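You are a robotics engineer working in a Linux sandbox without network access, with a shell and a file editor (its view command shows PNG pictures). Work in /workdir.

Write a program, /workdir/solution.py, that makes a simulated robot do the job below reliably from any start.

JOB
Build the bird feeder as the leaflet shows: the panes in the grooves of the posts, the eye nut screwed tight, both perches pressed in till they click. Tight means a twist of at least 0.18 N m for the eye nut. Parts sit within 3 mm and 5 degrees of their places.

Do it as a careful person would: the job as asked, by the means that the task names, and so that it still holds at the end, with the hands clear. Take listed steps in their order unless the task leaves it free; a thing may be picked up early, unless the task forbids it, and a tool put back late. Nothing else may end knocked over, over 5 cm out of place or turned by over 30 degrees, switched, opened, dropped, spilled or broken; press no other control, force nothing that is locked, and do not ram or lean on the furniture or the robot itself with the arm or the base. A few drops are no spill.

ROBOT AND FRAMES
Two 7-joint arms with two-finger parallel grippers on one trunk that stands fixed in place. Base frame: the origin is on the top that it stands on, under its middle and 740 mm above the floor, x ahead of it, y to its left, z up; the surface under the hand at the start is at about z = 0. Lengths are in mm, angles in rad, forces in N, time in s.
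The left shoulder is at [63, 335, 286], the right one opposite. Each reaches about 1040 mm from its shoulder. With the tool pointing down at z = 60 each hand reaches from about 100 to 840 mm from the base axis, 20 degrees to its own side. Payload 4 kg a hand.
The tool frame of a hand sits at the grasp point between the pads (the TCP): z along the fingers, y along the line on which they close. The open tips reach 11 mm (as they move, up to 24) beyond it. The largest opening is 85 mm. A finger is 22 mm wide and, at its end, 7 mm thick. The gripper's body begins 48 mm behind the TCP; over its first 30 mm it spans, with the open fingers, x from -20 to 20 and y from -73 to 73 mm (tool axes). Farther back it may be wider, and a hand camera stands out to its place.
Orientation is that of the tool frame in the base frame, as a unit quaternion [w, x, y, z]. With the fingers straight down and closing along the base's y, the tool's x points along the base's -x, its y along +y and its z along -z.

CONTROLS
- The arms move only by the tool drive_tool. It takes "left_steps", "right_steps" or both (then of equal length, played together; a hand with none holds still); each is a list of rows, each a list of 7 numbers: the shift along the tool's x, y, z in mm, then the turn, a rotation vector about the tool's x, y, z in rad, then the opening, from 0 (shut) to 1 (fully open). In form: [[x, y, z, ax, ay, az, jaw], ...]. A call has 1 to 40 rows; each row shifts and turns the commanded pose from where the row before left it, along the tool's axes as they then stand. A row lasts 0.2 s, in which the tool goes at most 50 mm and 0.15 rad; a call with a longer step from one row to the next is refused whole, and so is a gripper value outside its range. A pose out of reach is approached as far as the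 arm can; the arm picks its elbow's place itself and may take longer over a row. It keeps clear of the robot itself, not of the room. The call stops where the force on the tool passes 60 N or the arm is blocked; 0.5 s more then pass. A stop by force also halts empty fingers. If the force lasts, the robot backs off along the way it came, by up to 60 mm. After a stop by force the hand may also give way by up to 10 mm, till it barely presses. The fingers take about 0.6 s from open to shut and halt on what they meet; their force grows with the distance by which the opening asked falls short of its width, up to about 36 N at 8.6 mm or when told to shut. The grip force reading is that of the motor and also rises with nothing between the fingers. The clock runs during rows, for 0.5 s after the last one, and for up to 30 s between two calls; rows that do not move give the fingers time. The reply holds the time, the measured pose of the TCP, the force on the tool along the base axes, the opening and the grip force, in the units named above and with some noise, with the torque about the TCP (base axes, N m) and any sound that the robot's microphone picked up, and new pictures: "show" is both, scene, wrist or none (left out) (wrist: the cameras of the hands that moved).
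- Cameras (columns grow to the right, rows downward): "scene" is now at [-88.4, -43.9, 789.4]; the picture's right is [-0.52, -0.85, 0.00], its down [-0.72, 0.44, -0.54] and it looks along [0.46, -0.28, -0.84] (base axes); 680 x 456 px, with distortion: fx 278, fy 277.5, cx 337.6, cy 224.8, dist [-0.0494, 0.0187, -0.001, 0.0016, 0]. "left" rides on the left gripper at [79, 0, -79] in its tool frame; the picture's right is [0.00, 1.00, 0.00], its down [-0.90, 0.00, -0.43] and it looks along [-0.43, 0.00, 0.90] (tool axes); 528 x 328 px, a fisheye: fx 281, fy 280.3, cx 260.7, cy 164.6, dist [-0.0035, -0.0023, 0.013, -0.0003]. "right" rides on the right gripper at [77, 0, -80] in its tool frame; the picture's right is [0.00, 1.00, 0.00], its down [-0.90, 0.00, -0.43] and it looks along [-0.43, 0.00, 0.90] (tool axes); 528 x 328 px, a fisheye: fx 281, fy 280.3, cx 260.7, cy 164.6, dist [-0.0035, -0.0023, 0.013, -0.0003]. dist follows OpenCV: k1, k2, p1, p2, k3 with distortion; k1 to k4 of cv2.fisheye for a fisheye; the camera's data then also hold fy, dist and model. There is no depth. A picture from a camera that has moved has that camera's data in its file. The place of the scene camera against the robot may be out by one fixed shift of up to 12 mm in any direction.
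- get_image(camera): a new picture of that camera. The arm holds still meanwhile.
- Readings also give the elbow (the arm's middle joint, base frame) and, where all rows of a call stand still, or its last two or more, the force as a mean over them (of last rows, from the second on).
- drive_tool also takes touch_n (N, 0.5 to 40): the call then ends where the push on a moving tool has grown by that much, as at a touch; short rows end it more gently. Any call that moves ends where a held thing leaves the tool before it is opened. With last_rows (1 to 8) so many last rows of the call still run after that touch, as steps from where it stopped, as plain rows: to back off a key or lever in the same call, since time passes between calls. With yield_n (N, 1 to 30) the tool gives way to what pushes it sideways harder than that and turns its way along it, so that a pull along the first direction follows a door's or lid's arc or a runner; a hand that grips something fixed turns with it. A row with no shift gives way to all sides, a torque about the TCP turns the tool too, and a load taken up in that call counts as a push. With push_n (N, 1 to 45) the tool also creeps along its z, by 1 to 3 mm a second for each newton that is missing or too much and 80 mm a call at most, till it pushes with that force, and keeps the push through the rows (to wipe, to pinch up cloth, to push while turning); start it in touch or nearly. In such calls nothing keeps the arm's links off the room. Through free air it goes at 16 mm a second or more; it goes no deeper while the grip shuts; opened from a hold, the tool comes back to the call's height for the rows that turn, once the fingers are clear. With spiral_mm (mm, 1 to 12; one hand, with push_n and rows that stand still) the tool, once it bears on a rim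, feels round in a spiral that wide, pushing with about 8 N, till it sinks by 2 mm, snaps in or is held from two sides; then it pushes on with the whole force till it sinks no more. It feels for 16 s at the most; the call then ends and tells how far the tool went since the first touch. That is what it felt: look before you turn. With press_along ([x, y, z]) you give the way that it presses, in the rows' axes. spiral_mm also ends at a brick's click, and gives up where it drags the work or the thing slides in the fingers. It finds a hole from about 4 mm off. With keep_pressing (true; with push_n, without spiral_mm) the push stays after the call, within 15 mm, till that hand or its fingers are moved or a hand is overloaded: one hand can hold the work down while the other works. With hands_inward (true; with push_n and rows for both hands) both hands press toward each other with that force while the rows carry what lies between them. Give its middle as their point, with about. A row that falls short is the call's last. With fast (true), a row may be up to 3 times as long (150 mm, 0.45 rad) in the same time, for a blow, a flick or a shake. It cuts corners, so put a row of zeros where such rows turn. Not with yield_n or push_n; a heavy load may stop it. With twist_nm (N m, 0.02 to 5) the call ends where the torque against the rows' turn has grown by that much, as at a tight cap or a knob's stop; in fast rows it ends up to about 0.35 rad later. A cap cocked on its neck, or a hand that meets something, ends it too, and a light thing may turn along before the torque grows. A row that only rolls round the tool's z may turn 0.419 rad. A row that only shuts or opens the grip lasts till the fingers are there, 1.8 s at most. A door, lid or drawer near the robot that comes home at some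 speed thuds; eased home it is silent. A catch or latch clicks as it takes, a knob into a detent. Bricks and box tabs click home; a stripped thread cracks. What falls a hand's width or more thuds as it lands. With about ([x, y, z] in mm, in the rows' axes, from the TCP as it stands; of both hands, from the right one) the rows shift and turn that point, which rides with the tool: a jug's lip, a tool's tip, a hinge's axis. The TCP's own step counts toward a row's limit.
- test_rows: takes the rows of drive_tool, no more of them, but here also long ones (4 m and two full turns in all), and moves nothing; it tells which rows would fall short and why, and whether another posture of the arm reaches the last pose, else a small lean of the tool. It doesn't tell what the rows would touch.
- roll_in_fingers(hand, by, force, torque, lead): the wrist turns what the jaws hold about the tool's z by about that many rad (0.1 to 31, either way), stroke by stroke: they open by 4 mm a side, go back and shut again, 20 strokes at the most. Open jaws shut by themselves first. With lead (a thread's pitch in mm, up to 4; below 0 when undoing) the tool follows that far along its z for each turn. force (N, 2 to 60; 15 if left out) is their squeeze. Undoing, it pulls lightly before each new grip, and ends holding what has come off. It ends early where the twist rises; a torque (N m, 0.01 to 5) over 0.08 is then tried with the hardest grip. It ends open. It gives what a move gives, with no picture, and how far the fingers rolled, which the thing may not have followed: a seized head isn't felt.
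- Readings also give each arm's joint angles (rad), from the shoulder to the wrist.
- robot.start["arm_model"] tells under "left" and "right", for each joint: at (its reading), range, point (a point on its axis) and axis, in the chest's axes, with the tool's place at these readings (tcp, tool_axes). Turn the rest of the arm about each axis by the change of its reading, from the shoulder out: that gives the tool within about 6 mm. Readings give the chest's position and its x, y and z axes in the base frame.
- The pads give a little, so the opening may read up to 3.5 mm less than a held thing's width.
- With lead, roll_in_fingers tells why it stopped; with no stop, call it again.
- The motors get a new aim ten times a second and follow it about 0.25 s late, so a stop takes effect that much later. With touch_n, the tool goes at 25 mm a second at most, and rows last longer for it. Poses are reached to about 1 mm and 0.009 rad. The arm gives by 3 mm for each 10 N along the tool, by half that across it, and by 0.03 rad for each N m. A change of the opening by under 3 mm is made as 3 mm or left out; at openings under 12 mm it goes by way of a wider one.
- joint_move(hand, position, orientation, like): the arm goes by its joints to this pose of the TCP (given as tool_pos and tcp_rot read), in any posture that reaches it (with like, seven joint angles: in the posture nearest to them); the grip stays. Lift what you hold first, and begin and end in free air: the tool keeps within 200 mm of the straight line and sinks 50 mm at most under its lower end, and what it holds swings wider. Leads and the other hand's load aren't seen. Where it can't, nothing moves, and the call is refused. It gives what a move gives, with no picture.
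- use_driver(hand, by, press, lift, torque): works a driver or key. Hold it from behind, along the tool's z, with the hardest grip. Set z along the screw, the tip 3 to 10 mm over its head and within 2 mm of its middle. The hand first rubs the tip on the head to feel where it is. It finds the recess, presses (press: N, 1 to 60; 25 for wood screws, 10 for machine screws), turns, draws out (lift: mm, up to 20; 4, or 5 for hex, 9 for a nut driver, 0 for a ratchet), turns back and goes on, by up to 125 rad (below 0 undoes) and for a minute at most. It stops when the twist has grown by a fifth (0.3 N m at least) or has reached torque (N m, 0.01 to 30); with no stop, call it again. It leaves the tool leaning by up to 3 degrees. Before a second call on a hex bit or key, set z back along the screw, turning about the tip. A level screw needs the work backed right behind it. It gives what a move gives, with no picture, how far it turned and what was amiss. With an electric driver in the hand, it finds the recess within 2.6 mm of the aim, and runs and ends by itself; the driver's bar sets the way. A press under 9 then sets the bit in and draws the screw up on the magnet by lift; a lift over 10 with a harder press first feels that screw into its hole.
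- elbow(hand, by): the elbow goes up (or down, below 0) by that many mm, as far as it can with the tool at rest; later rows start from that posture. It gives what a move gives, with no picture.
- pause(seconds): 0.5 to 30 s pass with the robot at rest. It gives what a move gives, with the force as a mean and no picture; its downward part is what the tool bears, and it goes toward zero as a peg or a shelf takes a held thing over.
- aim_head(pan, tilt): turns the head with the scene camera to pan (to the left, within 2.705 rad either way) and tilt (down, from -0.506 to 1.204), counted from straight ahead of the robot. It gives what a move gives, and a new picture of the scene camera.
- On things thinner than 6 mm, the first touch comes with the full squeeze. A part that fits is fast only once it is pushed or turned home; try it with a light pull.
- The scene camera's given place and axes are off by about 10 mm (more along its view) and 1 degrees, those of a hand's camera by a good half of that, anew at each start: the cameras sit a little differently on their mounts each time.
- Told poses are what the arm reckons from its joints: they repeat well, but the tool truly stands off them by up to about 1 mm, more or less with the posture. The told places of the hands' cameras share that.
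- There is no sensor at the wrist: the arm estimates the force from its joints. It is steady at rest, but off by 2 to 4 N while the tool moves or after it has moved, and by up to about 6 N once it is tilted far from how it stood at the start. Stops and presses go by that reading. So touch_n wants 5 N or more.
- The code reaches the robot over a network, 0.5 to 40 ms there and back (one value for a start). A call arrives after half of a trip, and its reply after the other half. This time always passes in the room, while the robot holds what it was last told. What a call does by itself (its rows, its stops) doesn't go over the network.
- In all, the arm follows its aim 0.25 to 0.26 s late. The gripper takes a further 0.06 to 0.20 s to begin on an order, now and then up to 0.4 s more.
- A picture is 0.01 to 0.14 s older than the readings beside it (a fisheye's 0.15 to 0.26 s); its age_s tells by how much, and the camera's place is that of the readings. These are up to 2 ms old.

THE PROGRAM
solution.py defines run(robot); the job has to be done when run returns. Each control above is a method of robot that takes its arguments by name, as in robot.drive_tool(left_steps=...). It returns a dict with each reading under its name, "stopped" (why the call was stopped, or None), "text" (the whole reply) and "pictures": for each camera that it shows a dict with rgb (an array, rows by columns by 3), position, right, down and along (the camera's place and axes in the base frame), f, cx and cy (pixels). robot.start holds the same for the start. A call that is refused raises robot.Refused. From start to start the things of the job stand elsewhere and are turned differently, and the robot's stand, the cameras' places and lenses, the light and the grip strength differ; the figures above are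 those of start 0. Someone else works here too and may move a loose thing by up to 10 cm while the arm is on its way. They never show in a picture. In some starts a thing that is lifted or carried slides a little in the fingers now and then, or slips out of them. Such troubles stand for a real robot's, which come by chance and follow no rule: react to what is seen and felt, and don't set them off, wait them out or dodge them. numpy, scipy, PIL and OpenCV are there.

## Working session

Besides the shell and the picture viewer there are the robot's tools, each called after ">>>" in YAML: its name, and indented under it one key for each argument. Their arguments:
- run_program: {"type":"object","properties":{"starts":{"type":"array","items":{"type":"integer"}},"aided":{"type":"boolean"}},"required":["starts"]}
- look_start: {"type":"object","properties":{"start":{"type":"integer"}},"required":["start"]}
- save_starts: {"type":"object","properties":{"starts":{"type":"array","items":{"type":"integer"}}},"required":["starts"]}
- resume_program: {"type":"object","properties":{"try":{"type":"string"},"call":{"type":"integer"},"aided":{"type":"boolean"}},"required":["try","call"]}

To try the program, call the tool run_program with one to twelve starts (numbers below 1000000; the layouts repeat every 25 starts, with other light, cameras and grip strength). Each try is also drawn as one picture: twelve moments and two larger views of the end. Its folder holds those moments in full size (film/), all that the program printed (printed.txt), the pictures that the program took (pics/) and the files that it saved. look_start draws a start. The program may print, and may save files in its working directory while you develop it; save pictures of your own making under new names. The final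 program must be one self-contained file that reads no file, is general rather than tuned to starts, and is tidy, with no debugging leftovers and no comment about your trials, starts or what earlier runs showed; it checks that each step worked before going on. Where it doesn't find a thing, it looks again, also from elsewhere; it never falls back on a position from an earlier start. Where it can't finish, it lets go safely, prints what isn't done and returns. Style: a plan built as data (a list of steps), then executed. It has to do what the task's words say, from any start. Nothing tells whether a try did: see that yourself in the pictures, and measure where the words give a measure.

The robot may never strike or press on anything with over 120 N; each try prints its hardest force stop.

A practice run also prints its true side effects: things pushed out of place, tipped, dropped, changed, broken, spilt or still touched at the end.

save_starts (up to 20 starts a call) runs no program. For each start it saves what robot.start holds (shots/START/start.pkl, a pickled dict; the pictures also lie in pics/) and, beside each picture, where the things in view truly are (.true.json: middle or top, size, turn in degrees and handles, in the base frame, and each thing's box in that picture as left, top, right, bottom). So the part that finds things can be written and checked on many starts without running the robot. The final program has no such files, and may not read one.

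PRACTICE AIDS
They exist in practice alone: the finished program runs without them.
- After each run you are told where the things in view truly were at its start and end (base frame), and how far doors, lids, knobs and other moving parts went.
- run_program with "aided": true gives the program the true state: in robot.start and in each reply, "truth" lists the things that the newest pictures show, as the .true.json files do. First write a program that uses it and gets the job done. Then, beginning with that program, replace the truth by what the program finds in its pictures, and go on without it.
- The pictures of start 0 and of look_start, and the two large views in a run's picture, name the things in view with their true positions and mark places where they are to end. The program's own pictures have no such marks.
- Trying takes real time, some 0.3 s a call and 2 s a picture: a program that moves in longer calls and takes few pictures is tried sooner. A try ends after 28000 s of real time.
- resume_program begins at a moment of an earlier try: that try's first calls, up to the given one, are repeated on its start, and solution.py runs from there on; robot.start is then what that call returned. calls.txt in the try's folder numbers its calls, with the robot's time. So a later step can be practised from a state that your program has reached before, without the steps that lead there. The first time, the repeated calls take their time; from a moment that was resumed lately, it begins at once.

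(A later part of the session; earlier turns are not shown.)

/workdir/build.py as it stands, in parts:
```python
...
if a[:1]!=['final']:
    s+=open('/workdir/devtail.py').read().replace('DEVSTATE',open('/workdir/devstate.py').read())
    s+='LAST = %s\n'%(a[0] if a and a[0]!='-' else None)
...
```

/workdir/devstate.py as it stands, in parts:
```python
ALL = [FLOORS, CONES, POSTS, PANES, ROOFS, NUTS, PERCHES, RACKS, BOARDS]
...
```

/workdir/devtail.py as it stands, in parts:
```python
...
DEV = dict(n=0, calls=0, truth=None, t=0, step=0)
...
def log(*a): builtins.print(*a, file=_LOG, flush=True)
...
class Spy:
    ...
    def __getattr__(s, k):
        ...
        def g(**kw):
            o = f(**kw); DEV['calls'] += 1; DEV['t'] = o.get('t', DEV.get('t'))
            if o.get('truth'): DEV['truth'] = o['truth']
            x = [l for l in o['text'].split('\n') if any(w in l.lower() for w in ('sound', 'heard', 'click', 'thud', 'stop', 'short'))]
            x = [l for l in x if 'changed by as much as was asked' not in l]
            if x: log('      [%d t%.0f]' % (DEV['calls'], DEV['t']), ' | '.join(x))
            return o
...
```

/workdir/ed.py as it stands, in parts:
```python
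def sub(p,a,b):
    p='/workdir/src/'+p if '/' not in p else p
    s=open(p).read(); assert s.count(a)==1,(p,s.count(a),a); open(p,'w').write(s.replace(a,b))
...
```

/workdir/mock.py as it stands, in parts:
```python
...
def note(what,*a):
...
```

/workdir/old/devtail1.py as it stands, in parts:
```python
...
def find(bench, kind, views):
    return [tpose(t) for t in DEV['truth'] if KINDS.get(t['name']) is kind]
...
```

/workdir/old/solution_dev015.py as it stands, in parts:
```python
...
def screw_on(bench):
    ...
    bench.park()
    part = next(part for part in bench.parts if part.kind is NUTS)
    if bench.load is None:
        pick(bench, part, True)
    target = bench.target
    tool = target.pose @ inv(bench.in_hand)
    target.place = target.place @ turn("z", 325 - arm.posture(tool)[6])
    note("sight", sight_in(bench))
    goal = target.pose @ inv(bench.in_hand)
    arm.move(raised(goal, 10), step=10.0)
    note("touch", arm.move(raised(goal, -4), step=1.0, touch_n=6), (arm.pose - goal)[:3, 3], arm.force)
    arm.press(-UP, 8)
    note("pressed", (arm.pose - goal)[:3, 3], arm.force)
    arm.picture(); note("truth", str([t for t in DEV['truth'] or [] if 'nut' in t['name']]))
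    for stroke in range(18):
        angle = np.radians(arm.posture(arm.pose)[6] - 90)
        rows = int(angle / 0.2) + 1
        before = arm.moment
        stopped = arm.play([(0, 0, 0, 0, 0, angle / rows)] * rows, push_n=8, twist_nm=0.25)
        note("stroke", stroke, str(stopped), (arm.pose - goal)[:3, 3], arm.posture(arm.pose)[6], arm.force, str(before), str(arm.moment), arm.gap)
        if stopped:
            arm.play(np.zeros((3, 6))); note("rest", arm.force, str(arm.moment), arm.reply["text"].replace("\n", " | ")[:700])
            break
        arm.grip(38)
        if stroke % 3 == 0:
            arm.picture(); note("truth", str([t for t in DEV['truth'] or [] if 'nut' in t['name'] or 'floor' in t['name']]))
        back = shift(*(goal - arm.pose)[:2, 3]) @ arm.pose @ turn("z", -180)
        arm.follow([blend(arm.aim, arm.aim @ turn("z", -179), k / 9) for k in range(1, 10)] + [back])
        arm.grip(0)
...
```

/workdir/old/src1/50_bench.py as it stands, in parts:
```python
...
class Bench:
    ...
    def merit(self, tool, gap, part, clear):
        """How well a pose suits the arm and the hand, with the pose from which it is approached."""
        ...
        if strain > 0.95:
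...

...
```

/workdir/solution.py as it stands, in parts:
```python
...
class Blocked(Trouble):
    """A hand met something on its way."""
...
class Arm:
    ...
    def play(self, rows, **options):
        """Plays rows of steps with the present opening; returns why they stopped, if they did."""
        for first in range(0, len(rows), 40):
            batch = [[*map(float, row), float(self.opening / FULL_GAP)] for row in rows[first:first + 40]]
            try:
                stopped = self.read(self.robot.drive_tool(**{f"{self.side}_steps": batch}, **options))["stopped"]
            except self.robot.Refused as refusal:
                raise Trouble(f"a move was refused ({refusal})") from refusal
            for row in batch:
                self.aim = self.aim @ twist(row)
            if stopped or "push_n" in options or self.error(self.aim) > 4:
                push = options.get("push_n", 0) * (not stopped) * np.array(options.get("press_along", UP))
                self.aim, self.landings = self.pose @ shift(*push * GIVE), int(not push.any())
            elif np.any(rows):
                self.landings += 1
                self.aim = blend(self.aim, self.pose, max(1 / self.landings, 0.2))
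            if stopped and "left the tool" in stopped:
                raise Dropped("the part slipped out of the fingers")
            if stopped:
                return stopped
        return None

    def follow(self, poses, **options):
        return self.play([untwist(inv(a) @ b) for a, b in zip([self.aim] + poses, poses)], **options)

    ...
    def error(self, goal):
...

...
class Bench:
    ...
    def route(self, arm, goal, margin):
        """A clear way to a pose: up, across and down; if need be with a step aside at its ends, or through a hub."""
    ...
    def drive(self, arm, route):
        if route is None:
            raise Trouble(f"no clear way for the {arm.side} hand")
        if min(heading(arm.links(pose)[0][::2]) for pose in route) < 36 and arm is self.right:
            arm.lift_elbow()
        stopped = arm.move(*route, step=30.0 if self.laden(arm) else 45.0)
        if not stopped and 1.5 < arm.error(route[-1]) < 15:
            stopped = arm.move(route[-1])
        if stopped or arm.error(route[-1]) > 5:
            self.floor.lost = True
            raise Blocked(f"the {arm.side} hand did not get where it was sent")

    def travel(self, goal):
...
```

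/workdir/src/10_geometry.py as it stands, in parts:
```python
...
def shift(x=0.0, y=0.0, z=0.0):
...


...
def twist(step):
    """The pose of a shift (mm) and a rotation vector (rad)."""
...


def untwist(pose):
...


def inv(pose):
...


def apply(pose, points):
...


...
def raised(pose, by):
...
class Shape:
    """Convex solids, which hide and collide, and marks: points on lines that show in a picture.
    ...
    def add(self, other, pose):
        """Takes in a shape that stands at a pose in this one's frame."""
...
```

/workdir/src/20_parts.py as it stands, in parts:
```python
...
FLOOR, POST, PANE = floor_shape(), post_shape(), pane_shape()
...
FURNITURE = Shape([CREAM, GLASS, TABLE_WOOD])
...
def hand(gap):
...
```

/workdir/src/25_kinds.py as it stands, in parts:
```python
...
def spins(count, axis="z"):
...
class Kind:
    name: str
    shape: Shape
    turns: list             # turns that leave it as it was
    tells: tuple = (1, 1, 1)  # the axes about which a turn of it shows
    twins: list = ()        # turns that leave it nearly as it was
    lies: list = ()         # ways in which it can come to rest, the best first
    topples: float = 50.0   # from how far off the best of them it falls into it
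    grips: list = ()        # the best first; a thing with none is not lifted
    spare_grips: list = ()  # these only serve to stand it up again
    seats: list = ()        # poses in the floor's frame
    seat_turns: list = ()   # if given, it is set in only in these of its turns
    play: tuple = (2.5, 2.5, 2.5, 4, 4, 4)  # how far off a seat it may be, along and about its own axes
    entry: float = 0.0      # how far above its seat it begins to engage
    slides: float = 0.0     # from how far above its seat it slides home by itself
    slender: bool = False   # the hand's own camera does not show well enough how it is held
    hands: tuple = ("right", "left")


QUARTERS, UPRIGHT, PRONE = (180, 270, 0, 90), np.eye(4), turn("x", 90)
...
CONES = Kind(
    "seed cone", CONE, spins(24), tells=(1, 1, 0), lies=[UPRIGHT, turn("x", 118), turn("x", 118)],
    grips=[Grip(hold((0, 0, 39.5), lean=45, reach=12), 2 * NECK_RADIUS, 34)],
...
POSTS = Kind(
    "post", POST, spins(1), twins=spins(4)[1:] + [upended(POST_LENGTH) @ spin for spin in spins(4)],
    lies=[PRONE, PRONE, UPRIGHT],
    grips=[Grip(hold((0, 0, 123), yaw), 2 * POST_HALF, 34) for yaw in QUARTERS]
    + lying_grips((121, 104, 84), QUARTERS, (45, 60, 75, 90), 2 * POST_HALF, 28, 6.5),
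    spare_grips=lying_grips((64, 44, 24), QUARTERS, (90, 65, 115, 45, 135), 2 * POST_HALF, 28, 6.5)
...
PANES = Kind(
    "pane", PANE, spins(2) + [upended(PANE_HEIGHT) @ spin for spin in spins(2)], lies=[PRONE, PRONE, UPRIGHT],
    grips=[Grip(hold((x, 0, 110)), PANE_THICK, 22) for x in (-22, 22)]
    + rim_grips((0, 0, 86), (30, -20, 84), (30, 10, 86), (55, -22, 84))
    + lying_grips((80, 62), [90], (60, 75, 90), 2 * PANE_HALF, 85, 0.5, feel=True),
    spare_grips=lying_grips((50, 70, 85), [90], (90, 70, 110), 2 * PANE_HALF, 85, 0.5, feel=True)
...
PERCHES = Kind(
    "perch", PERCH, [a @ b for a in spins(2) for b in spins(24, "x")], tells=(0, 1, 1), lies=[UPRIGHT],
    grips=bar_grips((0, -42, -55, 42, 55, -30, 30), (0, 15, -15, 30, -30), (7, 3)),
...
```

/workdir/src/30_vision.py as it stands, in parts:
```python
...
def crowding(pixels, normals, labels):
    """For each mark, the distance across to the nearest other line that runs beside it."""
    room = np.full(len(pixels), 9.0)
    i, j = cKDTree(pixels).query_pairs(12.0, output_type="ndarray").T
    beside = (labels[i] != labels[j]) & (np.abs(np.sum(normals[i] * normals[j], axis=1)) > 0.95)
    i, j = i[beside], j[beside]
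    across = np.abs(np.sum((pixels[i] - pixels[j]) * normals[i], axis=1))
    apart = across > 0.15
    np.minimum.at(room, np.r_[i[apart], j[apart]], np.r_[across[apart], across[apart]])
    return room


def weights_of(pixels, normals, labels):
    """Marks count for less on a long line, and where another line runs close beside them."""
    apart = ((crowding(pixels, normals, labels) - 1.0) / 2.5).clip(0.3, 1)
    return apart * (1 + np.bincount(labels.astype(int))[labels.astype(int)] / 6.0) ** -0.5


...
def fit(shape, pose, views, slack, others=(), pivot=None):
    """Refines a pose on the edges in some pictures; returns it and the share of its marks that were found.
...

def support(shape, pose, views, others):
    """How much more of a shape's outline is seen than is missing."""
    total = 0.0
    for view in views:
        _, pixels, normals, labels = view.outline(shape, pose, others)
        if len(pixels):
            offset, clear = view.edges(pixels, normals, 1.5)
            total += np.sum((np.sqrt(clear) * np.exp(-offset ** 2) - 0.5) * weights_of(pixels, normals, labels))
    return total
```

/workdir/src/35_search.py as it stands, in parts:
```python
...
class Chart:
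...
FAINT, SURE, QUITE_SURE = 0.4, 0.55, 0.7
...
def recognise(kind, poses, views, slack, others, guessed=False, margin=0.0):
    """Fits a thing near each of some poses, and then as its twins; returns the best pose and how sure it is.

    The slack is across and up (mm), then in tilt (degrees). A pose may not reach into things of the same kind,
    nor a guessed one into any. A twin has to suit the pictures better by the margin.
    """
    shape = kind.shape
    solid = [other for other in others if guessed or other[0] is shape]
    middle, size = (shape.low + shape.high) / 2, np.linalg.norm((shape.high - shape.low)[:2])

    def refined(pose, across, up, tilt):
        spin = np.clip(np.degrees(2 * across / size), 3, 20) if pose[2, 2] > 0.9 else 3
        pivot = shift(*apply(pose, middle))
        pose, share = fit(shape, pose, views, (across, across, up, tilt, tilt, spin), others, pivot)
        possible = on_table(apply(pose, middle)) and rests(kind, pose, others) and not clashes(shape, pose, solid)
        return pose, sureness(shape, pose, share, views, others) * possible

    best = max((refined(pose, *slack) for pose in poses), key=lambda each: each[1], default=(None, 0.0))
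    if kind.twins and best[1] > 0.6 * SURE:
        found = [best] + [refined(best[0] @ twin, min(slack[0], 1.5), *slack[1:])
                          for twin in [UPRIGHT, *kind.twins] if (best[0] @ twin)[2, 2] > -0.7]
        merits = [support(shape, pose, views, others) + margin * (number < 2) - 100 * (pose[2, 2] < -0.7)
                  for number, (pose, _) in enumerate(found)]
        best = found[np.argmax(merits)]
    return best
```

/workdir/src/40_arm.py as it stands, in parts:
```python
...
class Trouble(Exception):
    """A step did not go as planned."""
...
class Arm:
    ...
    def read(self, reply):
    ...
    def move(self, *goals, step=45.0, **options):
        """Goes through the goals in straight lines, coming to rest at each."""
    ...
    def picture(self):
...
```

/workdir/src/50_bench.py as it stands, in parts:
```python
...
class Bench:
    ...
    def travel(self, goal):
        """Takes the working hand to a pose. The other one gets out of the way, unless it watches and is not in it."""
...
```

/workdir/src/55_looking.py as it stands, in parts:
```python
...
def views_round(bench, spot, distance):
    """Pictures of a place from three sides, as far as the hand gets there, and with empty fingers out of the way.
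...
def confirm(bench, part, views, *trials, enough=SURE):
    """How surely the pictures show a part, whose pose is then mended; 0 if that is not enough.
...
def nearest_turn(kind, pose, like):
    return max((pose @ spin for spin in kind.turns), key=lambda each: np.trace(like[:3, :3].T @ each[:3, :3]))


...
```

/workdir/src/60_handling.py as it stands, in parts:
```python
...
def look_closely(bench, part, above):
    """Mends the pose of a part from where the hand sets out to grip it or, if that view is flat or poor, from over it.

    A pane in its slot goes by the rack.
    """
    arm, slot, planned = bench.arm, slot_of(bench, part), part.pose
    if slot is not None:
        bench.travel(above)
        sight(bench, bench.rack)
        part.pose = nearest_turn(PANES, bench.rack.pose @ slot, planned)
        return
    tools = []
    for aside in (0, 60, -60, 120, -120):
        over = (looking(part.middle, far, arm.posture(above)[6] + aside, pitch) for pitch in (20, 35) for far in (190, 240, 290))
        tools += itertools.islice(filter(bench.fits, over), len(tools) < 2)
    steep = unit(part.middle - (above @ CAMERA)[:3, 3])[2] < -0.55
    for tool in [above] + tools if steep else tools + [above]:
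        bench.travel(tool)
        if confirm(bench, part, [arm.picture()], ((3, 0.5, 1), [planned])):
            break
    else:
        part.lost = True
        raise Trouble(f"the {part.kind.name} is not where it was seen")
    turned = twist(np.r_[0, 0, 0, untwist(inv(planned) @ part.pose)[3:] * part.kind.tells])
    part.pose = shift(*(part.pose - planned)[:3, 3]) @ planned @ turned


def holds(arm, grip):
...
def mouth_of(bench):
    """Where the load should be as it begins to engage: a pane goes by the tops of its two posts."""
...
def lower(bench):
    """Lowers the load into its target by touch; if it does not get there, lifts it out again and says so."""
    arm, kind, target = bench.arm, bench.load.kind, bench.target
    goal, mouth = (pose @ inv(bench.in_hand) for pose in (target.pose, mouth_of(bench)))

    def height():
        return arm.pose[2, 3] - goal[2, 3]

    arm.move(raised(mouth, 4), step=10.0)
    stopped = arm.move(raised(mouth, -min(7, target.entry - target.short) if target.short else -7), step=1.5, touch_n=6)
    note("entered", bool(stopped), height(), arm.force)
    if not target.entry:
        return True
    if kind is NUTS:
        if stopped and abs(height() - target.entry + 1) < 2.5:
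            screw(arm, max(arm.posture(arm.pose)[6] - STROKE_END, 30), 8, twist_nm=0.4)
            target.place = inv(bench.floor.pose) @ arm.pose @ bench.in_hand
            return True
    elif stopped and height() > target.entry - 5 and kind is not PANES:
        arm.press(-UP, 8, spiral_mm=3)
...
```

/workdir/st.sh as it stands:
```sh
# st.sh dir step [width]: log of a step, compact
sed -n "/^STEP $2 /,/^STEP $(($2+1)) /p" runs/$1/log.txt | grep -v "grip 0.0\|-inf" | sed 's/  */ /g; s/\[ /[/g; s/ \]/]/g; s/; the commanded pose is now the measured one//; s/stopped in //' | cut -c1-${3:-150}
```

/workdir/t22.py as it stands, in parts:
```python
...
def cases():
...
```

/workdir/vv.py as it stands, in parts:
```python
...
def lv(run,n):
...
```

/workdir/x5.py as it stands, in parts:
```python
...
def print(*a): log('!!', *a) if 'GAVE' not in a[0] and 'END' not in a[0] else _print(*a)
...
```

```bash
cd /workdir && cat ed.py && python3 - <<'EOF'
from ed import *
sub('30_vision','''    across = np.abs(np.sum((pixels[i] - pixels[j]) * normals[i], axis=1))
    apart = across > 0.15
''','''    across = np.abs(np.sum((pixels[i] - pixels[j]) * normals[i], axis=1))
    apart = (across > 0.15) | (np.linalg.norm(pixels[i] - pixels[j], axis=1) < 2)       # else one only prolongs the other
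''')
sub('30_vision','''def weights_of(pixels, normals, labels):''','''def weights_of(pixels, normals, labels, crowded=0.3):''')
sub('30_vision','''/ 2.5).clip(0.3, 1)''','''/ 2.5).clip(crowded, 1)''')
sub('30_vision','''def support(shape, pose, views, others):''','''def support(shape, pose, views, others, crowded=0.3):''')
sub('30_vision','''- 0.5) * weights_of(pixels, normals, labels))''','''- 0.5) * weights_of(pixels, normals, labels, crowded))''')
sub('35_search','''    best = max((refined(pose, *slack) for pose in poses), key=lambda each: each[1], default=(None, 0.0))
    if kind.twins and best[1] > 0.6 * SURE:
        found = [best] + [refined(best[0] @ twin, min(slack[0], 1.5), *slack[1:])
                          for twin in [UPRIGHT, *kind.twins] if (best[0] @ twin)[2, 2] > -0.7]
        merits = [support(shape, pose, views, others) + margin * (number < 2) - 100 * (pose[2, 2] < -0.7)
                  for number, (pose, _) in enumerate(found)]
        best = found[np.argmax(merits)]
    return best
''','''    def merit(pose):
        return support(shape, pose, views, others, 0.0) + margin * (apart(kind, pose, best) < 8) - 100 * (pose[2, 2] < -0.7)

    best, sure = max((refined(pose, *slack) for pose in poses), key=lambda each: each[1], default=(None, 0.0))
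    if not kind.twins or sure < 0.6 * SURE:
        return best, sure
    twins = [UPRIGHT, *kind.twins]
    found = [refined(best @ twin, min(slack[0], 1.5), *slack[1:]) for twin in twins if (best @ twin)[2, 2] > -0.7]
    pose, sure = max([(best, sure)] + found, key=lambda each: merit(each[0]))
    return max((pose @ twin for twin in twins), key=merit), sure
''')
EOF
cat > t24.py <<'EOF'
# twin decisions with the real recognise, starting from right and wrong twins
from t22 import *
from collections import Counter
c=Counter()
for run,ns,what,l in cases():
    if 'none' in l: continue
    vs=[lv(run,n) for n in ns]; s=vs[-1].d['state']
    m=re.search(r'-> \[([^\]]*)\] \[([^\]]*)\]',l); pos,rpy=[np.array([float(x) for x in m.group(k).split()]) for k in (1,2)]
    if what=='other':
        if float(l.split(']')[1].split()[0])<.6: continue
        items=lv(run,ns[-1]+1).items
    else: items=vs[-1].items
    ks=[j for j,(sh,p) in enumerate(items) if sh is POST and np.linalg.norm(p[:3,3]-pos)<8]
    others=[it for j,it in enumerate(items) if j not in ks]+[(FURNITURE,np.eye(4))]
    pose=shift(*pos); pose[:3,:3]=Rotation.from_euler('xyz',rpy,degrees=True).as_matrix()
    if what!='other': pose=items[ks[0]][1]
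    if len(vs)>1 and vs[1].d['side']=='left':
        sh=Shape(); fl=[p for s_,p in items if s_ is FLOOR][0]; sh.add(FLOOR,np.eye(4)); oo=[]
        for kk,p,q in s['parts']:
            if q is not None: sh.add(ALL[kk].shape,q)
        seen,share=fit(sh,fl,[vs[1]],(2,2,2,.3,.3,.3),[(hand(vs[0].gap),vs[0].tool)],pivot=shift(*apply(fl,(0,0,70))))
        vs[1].mount=untwist(inv(vs[1].told)@fl@inv(seen)@vs[1].camera)
    r=[apart(POSTS,recognise(POSTS,[pose@t],vs,(1.5,1,1),others,margin=4.*(what=='inspect'))[0],pose)<8 for t in spins(4)]
    c[what,tuple(map(int,r))]+=1
    if what!='inspect' and not all(r) or not r[0]: print(run,ns,what,r)
print(c)
EOF
OMP_NUM_THREADS=1 python3 t24.py
```

```text
def sub(p,a,b):
    p='/workdir/src/'+p if '/' not in p else p
    s=open(p).read(); assert s.count(a)==1,(p,s.count(a),a); open(p,'w').write(s.replace(a,b))
def cut(p,a,b,new):
    p='/workdir/src/'+p; s=open(p).read(); i=s.index(a); j=s.index(b,i) if b else len(s); open(p,'w').write(s[:i]+new+s[j:])
022_start1 [26] other [np.False_, np.True_, np.True_, np.False_]
022_start7 [31] close [np.True_, np.False_, np.True_, np.True_]
023_start1 [25] close [np.False_, np.False_, np.True_, np.False_]
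023_start7 [41] close [np.False_, np.False_, np.False_, np.False_]
025_start4 [29, 30, 31] other [np.False_, np.False_, np.False_, np.False_]
025_start4 [46, 47, 48] other [np.True_, np.True_, np.False_, np.True_]
033_start104 [37, 38, 39] other [np.True_, np.False_, np.True_, np.True_]
033_start124 [8, 9, 10] other [np.False_, np.True_, np.False_, np.False_]
Counter({('other', (1, 1, 1, 1)): 43, ('close', (1, 1, 1, 1)): 39, ('inspect', (1, 1, 1, 1)): 23, ('inspect', (1, 0, 0, 0)): 7, ('inspect', (1, 1, 1, 0)): 5, ('inspect', (1, 0, 1, 1)): 3, ('inspect', (1, 0, 1, 0)): 1, ('other', (0, 1, 1, 0)): 1, ('inspect', (1, 1, 0, 0)): 1, ('close', (1, 0, 1, 1)): 1, ('close', (0, 0, 1, 0)): 1, ('close', (0, 0, 0, 0)): 1, ('other', (0, 0, 0, 0)): 1, ('other', (1, 1, 0, 1)): 1, ('other', (1, 0, 1, 1)): 1, ('other', (0, 1, 0, 0)): 1})Traceback (most recent call last):
  File "<stdin>", line 2, in <module>
  File "/workdir/ed.py", line 3, in sub
    s=open(p).read(); assert s.count(a)==1,(p,s.count(a),a); open(p,'w').write(s.replace(a,b))
      ~~~~^^^
FileNotFoundError: [Errno 2] No such file or directory: '/workdir/src/30_vision'
```

```bash
cd /workdir && sh st.sh 033_start104 18 200 | head -30; grep -n "" runs/033_start104/calls.txt | sed -n 1,3p
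```

```text
STEP 18 lay perch 2 in its notches after call 480 t 958.1 cpu 68
 grip 3.0 left 3.37 49 [660.62 167.1 42.3] [180. 55.2 86.4] [399.26 -189.58 47.16] [-179.9 55.1 103.2] 6.0
 seen perch v[91] 0.84 moved [-4.82 -0.2 -0.02] [0. 0.1 0.] -> [658. 128.44 22.21] [-0. -0.1 -93.6]
 gripped 0.0 [-3.71 1.55 -3.84]
!! lay perch 2 in its notches: the fingers missed the perch
 seen plain board v[92, 93, 94] 0.99 moved [0.2 0.32 -0.07] [-0.1 0.1 -0.] -> [534. 85.16 0.04] [-0. 0.1 -3.6]
 seen perch v[92, 93, 94] 0.68 moved [0.26 -1.66 -0.5] [-0. -0.2 0.] -> [656.32 128.29 21.71] [-0. -0.3 -93.5]
 seen perch v[95, 96, 97] 0.80 moved [4.39 -0.09 0.28] [-0. 0.7 -0.1] -> [655.96 123.91 22.01] [-0. 0.4 -93.7]
 grip 3.0 left 2.91 49 [658.73 167.15 42.58] [-180. 54.6 86.4] [399.26 -189.58 47.16] [-179.9 55.1 103.2] 6.0
 seen perch v[98] 0.78 moved [-4.66 -0.23 -0.11] [-0. 0.3 0.1] -> [656.03 128.58 21.93] [-0. 0.7 -93.5]
 gripped 0.0 [-4.4 2.22 -2.94]
!! lay perch 2 in its notches: the fingers missed the perch
 seen plain board v[99, 100, 101] 0.97 moved [-0.01 0.08 0.03] [-0. 0. -0.] -> [533.99 85.25 0.07] [-0. 0.1 -3.7]
 seen perch v[99, 100, 101] 0.69 moved [0.17 1.05 -0.05] [0. -0.4 -0.1] -> [657.06 128.35 21.89] [-0. 0.3 -93.6]
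 seen perch v[102, 103, 104] 0.78 moved [4.46 -0.15 -0.16] [-0. -0. -0.1] -> [656.64 123.91 21.7] [-0. 0.3 -93.7]
 grip 3.0 left 1.83 49 [649.37 167.86 39.45] [135.1 44.9 50.9] [399.26 -189.58 47.16] [-179.9 55.1 103.2] 6.0
 seen perch v[105] 0.80 moved [-4.08 -0.08 -0.03] [-0. 0. 0.1] -> [656.85 127.98 21.65] [30. 0.3 -93.6]
 gripped 9.9 [0.18 0.03 0.38]
 seen floor v[106] 0.78 moved [-0.75 1.5 -0.63] [0.2 0. 0.3] -> [513.18 -206.24 -0.78] [0.1 0.1 13.4]
 held perch v[106] 0.64 moved [0.12 0.17 -0.31] [0. -0.4 -0.1] -> [407.94 -231.94 52.53] [-0.1 -0.2 -77.3] -0.4 -2.3 0.0
 entered False 6.23 [-1.6 1.1 0.9]
 lowered 6.23 [-1.6 1.1 0.9]
 seen floor v[107] 0.76 moved [0.6 -0.49 1.26] [-0.2 -0. -0.1] -> [514.16 -207.89 0.25] [-0.1 0.1 13.2]
 seen perch v[107] 0.71 moved [5.7 4.38 -0.13] [-0. -0.1 -0.6] -> [414.63 -237.14 27.25] [-0.1 -0.2 -77.3]
 inspected 0.71 [5.7 4.38 -0.13 -0. -0.1 -0.56]
!! lay perch 2 in its notches: the perch does not seem to sit as it should
 seen floor v[108, 109, 110] 0.81 moved [0.02 0.14 -0.65] [-0. 0. -0.1] -> [514.15 -207.75 -0.4] [-0.1 0.1 13.2]
 seen perch v[108, 109, 110] 0.79 moved [-0.51 -4.81 -1.1] [-0. -0.7 1.1] -> [409.83 -237.7 26.15] [-0.1 -0.9 -76.3]
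 seen perch v[111, 112, 113] 0.84 moved [0.57 0.7 0.56] [-0. 0.7 -0.4] -> [410.64 -238.07 26.72] [-0.1 -0.2 -76.7]
 grip 3.0 left -0.53 49 [400.64 -195.68 46.78] [-179.8 55.2 103.5] [399.15 -189.96 46.97] [-179.8 55.1 103.3] 6.0
1:1 5.4 s drive_tool
2:2 8.3 s drive_tool
3:3 9.0 s drive_tool
```

```bash
cd /workdir && cat > ed.py <<'EOF'
import glob
def _f(p): return p if '/' in p else glob.glob('/workdir/src/'+p.replace('.py','')+'*.py')[0]
def sub(p,a,b):
    p=_f(p); s=open(p).read(); assert s.count(a)==1,(p,s.count(a),a); open(p,'w').write(s.replace(a,b))
def cut(p,a,b,new):
    p=_f(p); s=open(p).read(); i=s.index(a); j=s.index(b,i) if b else len(s); open(p,'w').write(s[:i]+new+s[j:])
EOF
python3 - <<'EOF'
from ed import *
sub('30_vision','''    across = np.abs(np.sum((pixels[i] - pixels[j]) * normals[i], axis=1))
    apart = across > 0.15
''','''    across = np.abs(np.sum((pixels[i] - pixels[j]) * normals[i], axis=1))
    apart = (across > 0.15) | (np.linalg.norm(pixels[i] - pixels[j], axis=1) < 2)       # else one only prolongs the other
''')
sub('30_vision','''def weights_of(pixels, normals, labels):''','''def weights_of(pixels, normals, labels, crowded=0.3):''')
sub('30_vision','''/ 2.5).clip(0.3, 1)''','''/ 2.5).clip(crowded, 1)''')
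sub('30_vision','''def support(shape, pose, views, others):''','''def support(shape, pose, views, others, crowded=0.3):''')
sub('30_vision','''- 0.5) * weights_of(pixels, normals, labels))''','''- 0.5) * weights_of(pixels, normals, labels, crowded))''')
sub('35_search','''    best = max((refined(pose, *slack) for pose in poses), key=lambda each: each[1], default=(None, 0.0))
    if kind.twins and best[1] > 0.6 * SURE:
        found = [best] + [refined(best[0] @ twin, min(slack[0], 1.5), *slack[1:])
                          for twin in [UPRIGHT, *kind.twins] if (best[0] @ twin)[2, 2] > -0.7]
        merits = [support(shape, pose, views, others) + margin * (number < 2) - 100 * (pose[2, 2] < -0.7)
                  for number, (pose, _) in enumerate(found)]
        best = found[np.argmax(merits)]
    return best
''','''    def merit(pose):
        return support(shape, pose, views, others, 0.0) + margin * (apart(kind, pose, best) < 8) - 100 * (pose[2, 2] < -0.7)

    best, sure = max((refined(pose, *slack) for pose in poses), key=lambda each: each[1], default=(None, 0.0))
    if not kind.twins or sure < 0.6 * SURE:
        return best, sure
    twins = [UPRIGHT, *kind.twins]
    found = [refined(best @ twin, min(slack[0], 1.5), *slack[1:]) for twin in twins if (best @ twin)[2, 2] > -0.7]
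    pose, sure = max([(best, sure)] + found, key=lambda each: merit(each[0]))
    return max((pose @ twin for twin in twins), key=merit), sure
''')
EOF
OMP_NUM_THREADS=1 python3 t24.py | sed 's/np\.//g'
```

```text
022_start1 [26] other [False_, False_, False_, False_]
025_start4 [29, 30, 31] other [False_, False_, False_, False_]
025_start4 [46, 47, 48] other [False_, True_, False_, False_]
033_start104 [37, 38, 39] other [False_, False_, False_, False_]
033_start124 [8, 9, 10] other [False_, False_, False_, False_]
Counter({('other', (1, 1, 1, 1)): 43, ('close', (1, 1, 1, 1)): 42, ('inspect', (1, 1, 1, 1)): 23, ('inspect', (1, 1, 1, 0)): 9, ('inspect', (1, 0, 0, 0)): 5, ('other', (0, 0, 0, 0)): 4, ('inspect', (1, 0, 1, 1)): 3, ('other', (0, 1, 0, 0)): 1})
```

```bash
cd /workdir && grep "seen post" runs/025_start4/log.txt | cut -c1-160 | sed 's/moved.*->//' | sed -n 7,20p; grep "seen post" runs/033_start124/log.txt | sed 's/moved.*->//' | head -12; python3 vv.py 033_start124 1.5 8 9 10
```

```text
   seen post v[25] 0.97  [ 628.72 -467.38   10.22] [ -0.    0.  179.5]
   seen post v[26, 27, 28] 0.39  [ 478.76 -277.56    3.95] [ -2.2   2.  102.8]
   seen post: none
   seen post v[29, 30, 31] 0.41  [ 562.24 -252.44    0.97] [-2.4  1.2 13.9]
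   seen post v[29, 30, 31] 0.71  [ 598.45 -359.94   -0.45] [   0.    -0.1 -105. ]
   seen post v[32, 33, 34] 0.83  [ 597.48 -357.     -0.14] [   0.2    0.  -170.4]
   seen post v[35] 0.98  [ 597.02 -356.39   -0.07] [   0.2    0.  -171.2]
   seen post v[38, 39] 0.89  [ 538.37 -161.81    2.16] [   0.     0.1 -165.8]
   seen post v[40] 1.00  [ 627.73 -532.55   10.  ] [-0.  -0.2 89.5]
   seen post v[43, 44] 0.87  [ 562.62 -250.78    3.27] [ -0.3   0.2 103.8]
   seen post v[45] 1.00  [ 626.16 -597.83   10.54] [ 0.   0.1 89.7]
   seen post v[46, 47, 48] 0.27  [ 471.41 -275.42    2.09] [ 0.  -0.7 14. ]
   seen post v[46, 47, 48] 0.91  [ 585.85 -511.28    4.92] [ -0.    0.7 163.4]
   seen post v[49, 50, 51] 0.92  [ 585.36 -511.51    7.34] [-0.1  0.3 71.1]
   seen post v[8, 9, 10] 0.96  [ 631.18 -538.16   10.58] [-0.1 -0.1 91.1]
   seen post v[8, 9, 10] 0.86  [ 628.85 -407.94   10.17] [ 0.1 -0.1  1.2]
   seen post v[8, 9, 10] 0.93  [ 632.18 -603.09   10.56] [-0.  -0.2 90.5]
   seen post v[8, 9, 10] 0.95  [ 629.88 -473.11   10.35] [  -0.1    0.  -179.7]
   seen post v[20] 1.00  [ 628.86 -408.34   10.29] [ 0.  -0.1  0.6]
   seen post v[23, 24] 0.93  [ 496.03 -151.94    2.1 ] [   0.     0.  -109.6]
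   seen post v[25] 1.00  [ 630.08 -472.92    9.89] [  -0.     0.1 -180. ]
   seen post v[28, 29] 0.88  [ 582.36 -182.63    1.95] [  0.1  -0.1 159.1]
   seen post v[30] 1.00  [ 630.71 -538.51   10.51] [-0.   0.1 90.8]
   seen post v[33, 34] 0.84  [ 464.8  -237.87    2.39] [  0.   -0.2 -19.1]
   seen post v[35] 1.00  [ 632.03 -603.95    9.92] [ 0.   0.2 91.9]
   seen post v[38, 39] 0.85  [ 551.02 -270.51    2.19] [-0.3  0.5 70.4]
```

View /workdir/v/a.png

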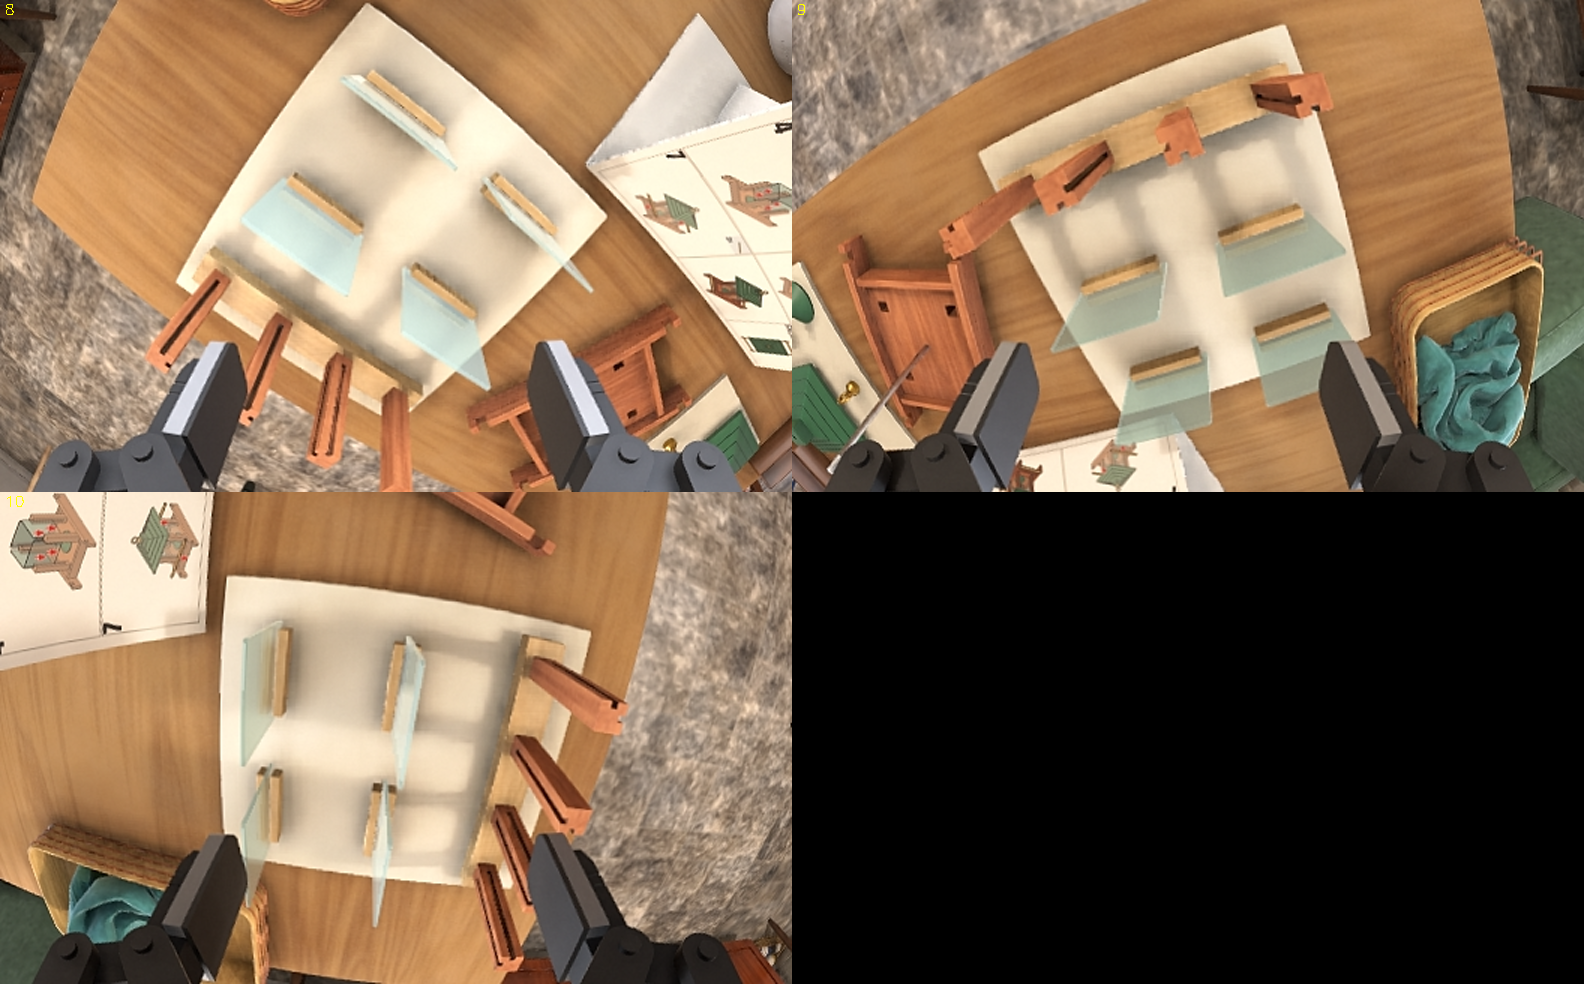

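```bash
cd /workdir && python3 - <<'EOF'
from ed import *
sub('60_handling','''        bench.travel(tool)
        if confirm(bench, part, [arm.picture()], ((3, 0.5, 1), [planned])):
            break
    else:
        part.lost = True
        raise Trouble(f"the {part.kind.name} is not where it was seen")
''','''        bench.travel(tool)
        views = [arm.picture()]
        if confirm(bench, part, views, ((3, 0.5, 1), [planned])):
            break
    else:
        part.lost = True
        raise Trouble(f"the {part.kind.name} is not where it was seen")
    if apart(part.kind, planned, part.pose) > 3.5:
        confirm(bench, part, views + views_round(bench, part.middle, 190), ((2, 1, 1), [planned, part.pose]))
''')
EOF
python3 vv.py 033_start104 1.5 91o 92 93 94
```

```text
(no output)
```

View /workdir/v/a.png

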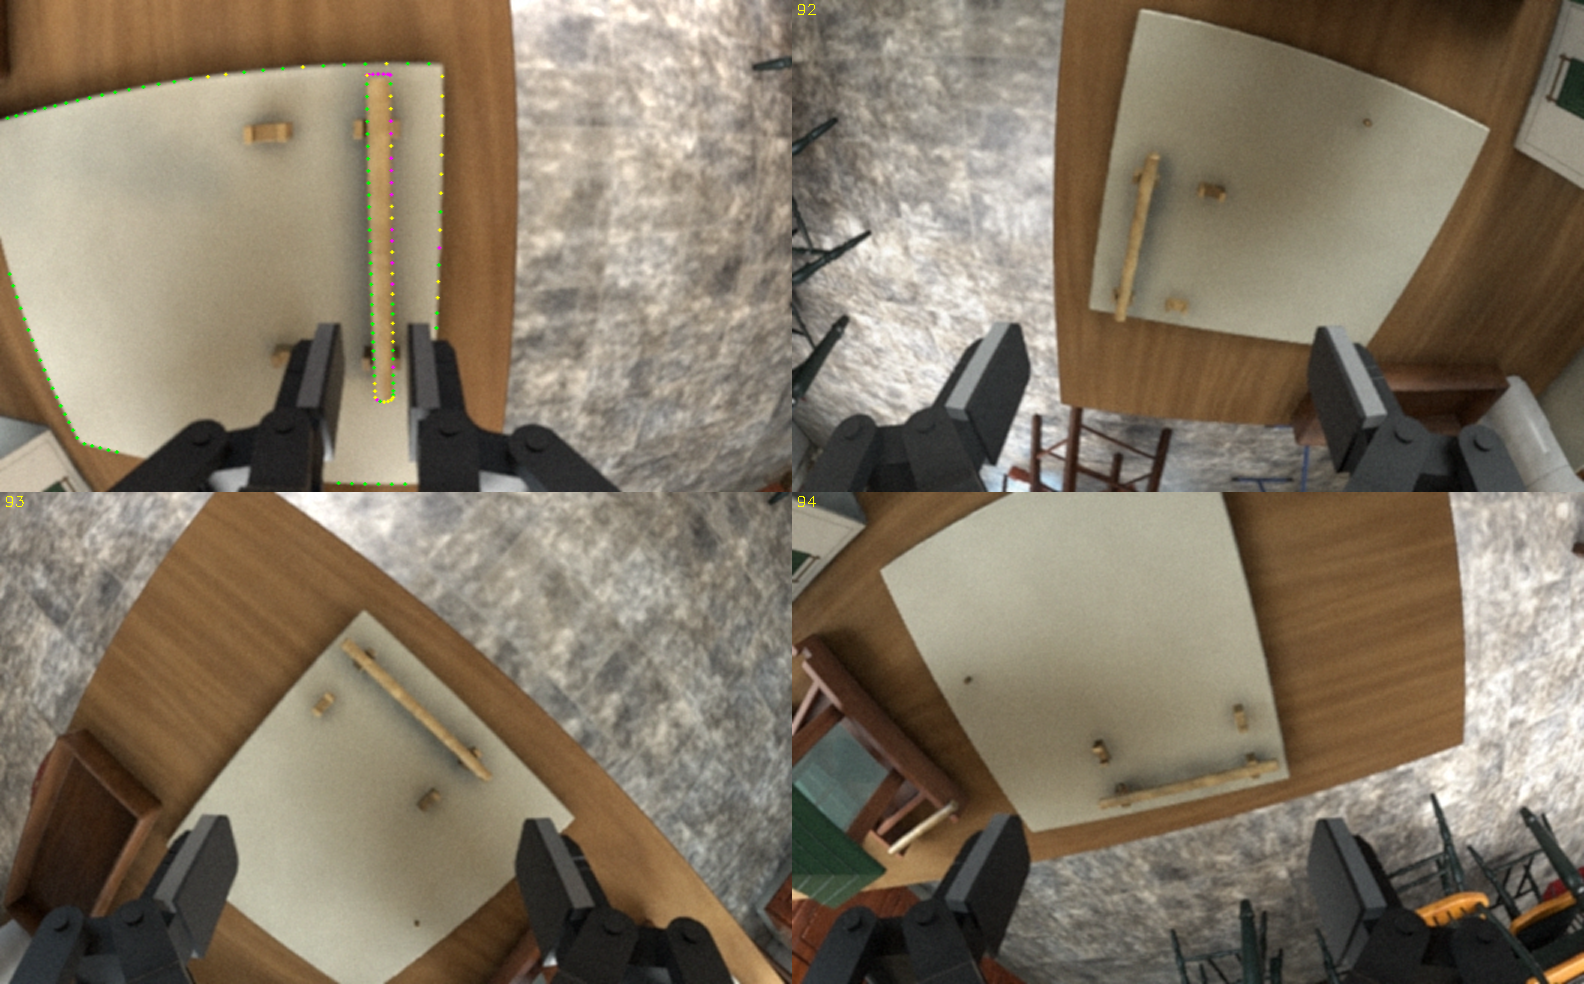

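```bash
cd /workdir && python3 - <<'EOF'
from ed import *
sub('60_handling','''    turned = twist(np.r_[0, 0, 0, untwist(inv(planned) @ part.pose)[3:] * part.kind.tells])
    part.pose = shift(*(part.pose - planned)[:3, 3]) @ planned @ turned
''','')
sub('60_handling','''    """Mends the pose of a part from where the hand sets out to grip it or, if that view is flat or poor, from over it.

    A pane in its slot goes by the rack.
''','''    """Mends the pose of a part from where the hand sets out to grip it or, if that view is flat or poor, from over it.

    A surprise is checked from all round. A pane in its slot goes by the rack.
''')
sub('55_looking','''    return max((pose @ spin for spin in kind.turns), key=lambda each: np.trace(like[:3, :3].T @ each[:3, :3]))
''','''    """Of all the poses that come to the same as one, that which is most like another."""
    pose = max((pose @ spin for spin in kind.turns), key=lambda each: np.trace(like[:3, :3].T @ each[:3, :3]))
    return pose @ twist(np.r_[0, 0, 0, untwist(inv(pose) @ like)[3:] * kind.round_about])
''')
sub('25_kinds','''    tells: tuple = (1, 1, 1)  # the axes about which a turn of it shows
''','''    round_about: tuple = (0, 0, 0)  # the axis about which no turn of it shows
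''')
sub('25_kinds','tells=(1, 1, 0)','round_about=(0, 0, 1)')
sub('25_kinds','tells=(0, 1, 1)','round_about=(1, 0, 0)')
sub('60_handling','''    goal, mouth = (pose @ inv(bench.in_hand) for pose in (target.pose, mouth_of(bench)))

    def height():
        return arm.pose[2, 3] - goal[2, 3]

    arm.move(raised(mouth, 4), step=10.0)
    stopped = arm.move(raised(mouth, -min(7, target.entry - target.short) if target.short else -7), step=1.5, touch_n=6)
    note("entered", bool(stopped), height(), arm.force)
''','''    goal = target.pose @ inv(bench.in_hand)

    def height():
        return arm.pose[2, 3] - goal[2, 3]

    for aside in (0, 0.8, -0.8, 1.6, -1.6)[:5 if kind is PANES and target.entry else 1]:       # a spiral would drag the posts
        mouth = mouth_of(bench) @ shift(y=aside) @ inv(bench.in_hand)
        arm.move(raised(mouth, 4), step=10.0)
        stopped = arm.move(raised(mouth, -min(7, target.entry - target.short) if target.short else -7), step=1.5, touch_n=6)
        note("entered", bool(stopped), height(), arm.force, aside, untwist(inv(mouth_of(bench)) @ arm.pose @ bench.in_hand)[:3], arm.moment)
        if height() < target.entry - 3:
            break
''')
EOF
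grep -n "tells" src/* *.py | grep -v "^solution" | head; sh st.sh 033_start114 18 330 | head -14; grep -h "grip 3.0 left" runs/0{23,25,33}_*/log.txt | grep -v inf | sed 's/  */ /g' | cut -c1-140
```

```text
src/10_geometry.py:197:        """How far the nearest of the points is from the solids; it never tells too much."""
src/30_vision.py:19:    """The tone of the wooden table in some pictures, which tells the camera's colour cast."""
src/50_bench.py:18:    lost: bool = True           # then its pose only tells where to look first
src/55_looking.py:56:    """A fitted pose. One level view tells too little of how far off a thing is, so that stays as it was."""
STEP 18 lay perch 2 in its notches after call 464 t 929.3 cpu 63
 grip 3.0 left 3.28 27 [653.33 163.62 39.83] [180. -55.3 -90.7] [614.62 -151.89 47.41] [179.8 -54.8 -91.4] 6.0
 [466 t938] left hand out of reach, approached as far as the arm can: row 12 (row 12: joint 6, 7 at its end (1 is at the shoulder); short by 12.0 mm and 0.052 rad)
!! lay perch 2 in its notches: the left hand did not get where it was sent
 seen floor v[79, 80, 81] 0.80 moved [0.08 0.07 -0.34] [-0.1 -0.1 -0.2] -> [505.45 -192.09 -0.12] [0.1 0. -1.8]
 grip 3.0 left 4.58 49 [653.33 163.62 39.83] [-180. 55.3 89.3] [614.78 -152.14 47.15] [-180. 54.9 88.2] 6.0
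 seen perch v[82] 1.00 moved [0. -0.21 -0.01] [0. 0.1 0.2] -> [652.59 120.05 19.79] [-0. -0.2 -90.5]
 gripped 10.0 [-0.01 -0.25 -0.01]
 seen floor v[83] 0.89 moved [-0.34 -1.34 -0.01] [-0.1 -0.1 0.1] -> [505.07 -193.42 -0.13] [0. -0.1 -1.8]
 held perch v[83] 0.87 moved [-0.18 -0.19 0.38] [-0. 0.7 0.1] -> [614.1 -195.82 53.6] [0.1 0.9 -91.6] 1.8 -2.2 0.0
 entered False 6.54 [-1.3 -0.1 1.8]
 lowered 6.54 [-1.3 -0.1 1.8]
 seen floor v[84] 0.91 moved [0.01 -0.07 -0.22] [0. 0.2 0.1] -> [505.1 -192.19 -0.13] [0. 0.1 -1.7]
 seen perch v[84] 0.97 moved [0.43 -0.49 -1.07] [0. -0. -0.4] -> [612.61 -195.74 25.57] [-0.1 0. -92.]
 grip 3.0 left 4.12 0 [610.4 88.33 37.85] [-180. -0.2 -92.9] [ 426.89 -241.15 42.39] [-150. 0. -85.6] 0.0
 grip 3.0 left 4.32 35 [662.74 129.36 40.07] [-180. 54.9 87.2] [ 647.37 -179.91 47.21] [-179.8 55. 94.6] 6.0
 grip 3.0 left 4.32 35 [658.28 131.07 41.46] [163.6 54.3 73.9] [ 647.37 -179.91 47.21] [-179.8 55. 94.6] 6.0
 grip 3.0 left 4.92 0 [607.78 134.28 40.28] [180. -0.6 -92.4] [ 433.59 -240.05 42.23] [-150. -0.1 -84.7] 0.0
 grip 3.0 left 4.22 35 [659.53 177.26 42.33] [-180. 55.3 87.5] [ 653.12 -175.69 47.01] [-179.8 55. 95.4] 6.0
 grip 3.0 left 0.6 39 [ 655.56 -164.34 45.89] [-154.6 52.2 115.8] [ 651.3 -160.71 46.8 ] [-180. 55.1 95.3] 6.0
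 grip 3.0 left -0.67 35 [ 655.98 -172.65 45.72] [-154.5 52.4 115.8] [ 652.03 -175.74 46.93] [-180. 55. 95.5] 6.0
 grip 3.0 left 3.01 21 [609.33 140.85 40.93] [-180. -55.3 -93.7] [ 630.42 -166.17 41.56] [119.9 -35.2 -31.6] 0.0
 grip 3.0 left 3.37 49 [660.62 167.1 42.3 ] [180. 55.2 86.4] [ 399.26 -189.58 47.16] [-179.9 55.1 103.2] 6.0
 grip 3.0 left 2.91 49 [658.73 167.15 42.58] [-180. 54.6 86.4] [ 399.26 -189.58 47.16] [-179.9 55.1 103.2] 6.0
 grip 3.0 left 1.83 49 [649.37 167.86 39.45] [135.1 44.9 50.9] [ 399.26 -189.58 47.16] [-179.9 55.1 103.2] 6.0
 grip 3.0 left -0.53 49 [ 400.64 -195.68 46.78] [-179.8 55.2 103.5] [ 399.15 -189.96 46.97] [-179.8 55.1 103.3] 6.0
 grip 3.0 left 3.77 0 [603.35 126.22 39.73] [180. -0.5 -89.1] [ 425.04 -257. 42.32] [-150. -0.1 -76.8] 0.0
 grip 3.0 left 3.24 27 [657.8 171.55 40.1 ] [154.1 -53.7 -68.2] [ 644.69 -160.51 44.5 ] [134.8 -45. -41.3] 6.0
 grip 3.0 left 4.59 49 [603.16 164.2 39.63] [180. 55.1 89.4] [ 398.82 -146.69 47.03] [180. 55.1 88.6] 6.0
 grip 3.0 left 3.28 27 [653.33 163.62 39.83] [180. -55.3 -90.7] [ 614.62 -151.89 47.41] [179.8 -54.8 -91.4] 6.0
 grip 3.0 left 4.58 49 [653.33 163.62 39.83] [-180. 55.3 89.3] [ 614.78 -152.14 47.15] [-180. 54.9 88.2] 6.0
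 grip 3.0 left 5.13 0 [606.53 120.67 38.2 ] [-180. -0.2 -93. ] [ 414.05 -170.3 42.67] [-150. -0. -109.6] 0.0
 grip 3.0 left -1.62 26 [658.72 160.91 37.03] [-180. -54.8 -93. ] [ 636.22 -204.53 43.07] [-155.1 -52.1 -130.1] 6.0
```

```bash
cd /workdir && python3 - <<'EOF'
from ed import *
sub('50_bench','''        if stopped or arm.error(route[-1]) > 5:
            self.floor.lost = True
            raise Blocked(f"the {arm.side} hand did not get where it was sent")
''','''        if stopped:
            self.floor.lost = True
            raise Blocked(f"the {arm.side} hand met something on its way")
        if arm.error(route[-1]) > 5:
            raise Trouble(f"the {arm.side} hand did not get where it was sent")
''')
sub('/workdir/devtail.py','''            x = [l for l in x if 'changed by as much as was asked' not in l]
''','''            sd = 'left' if 'left_steps' in kw else 'right'
            x = ['touch %s f %s m %s' % (o[sd + '_tool_pos'], o[sd + '_wrist_force'], o[sd + '_moment']) + l[:l.find(':')].replace('stopped in', '') + ' gave' * ('gave' in l) if 'changed by as much as was asked' in l else l for l in x]
            if DEV.get('verbose'): log('      <%d>' % DEV['calls'], k, {a: b for a, b in kw.items() if 'steps' not in a}, len(kw.get(sd + '_steps', [])), o[sd + '_tool_pos'], o[sd + '_wrist_force'], o[sd + '_moment'], o[sd + '_joint angles'], o['stopped'])
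''')
EOF
echo "DEV['verbose']=True" > x6.py; cat build.py; python3 build.py 19 runs/033_start104/s18.pkl x6.py; python3 -c "import ast;ast.parse(open('solution.py').read())"
```

```text
import sys,glob,pickle,re
# usage: build.py [last|- [statefile|- [extra.py]]]   |  build.py final
s=''.join(open(f).read() for f in sorted(glob.glob('/workdir/src/[1-8]*.py')))
a=sys.argv[1:]
if a[:1]!=['final']:
    s+=open('/workdir/devtail.py').read().replace('DEVSTATE',open('/workdir/devstate.py').read())
    s+='LAST = %s\n'%(a[0] if a and a[0]!='-' else None)
    st=None
    if len(a)>1 and a[1]!='-':
        st=pickle.load(open(a[1],'rb'))['state']; print('resume at call',st['calls']); st=pickle.dumps(st)
    s+='STATE = %r\n'%st
    for f in a[2:]: s+=open(f).read()
else:
    s=re.sub(r'(?m)^ *note\(.*\)\n','',s)
    assert 'note(' not in s
compile(s,'solution.py','exec')
open('/workdir/solution.py','w').write(s)
resume at call 480
```

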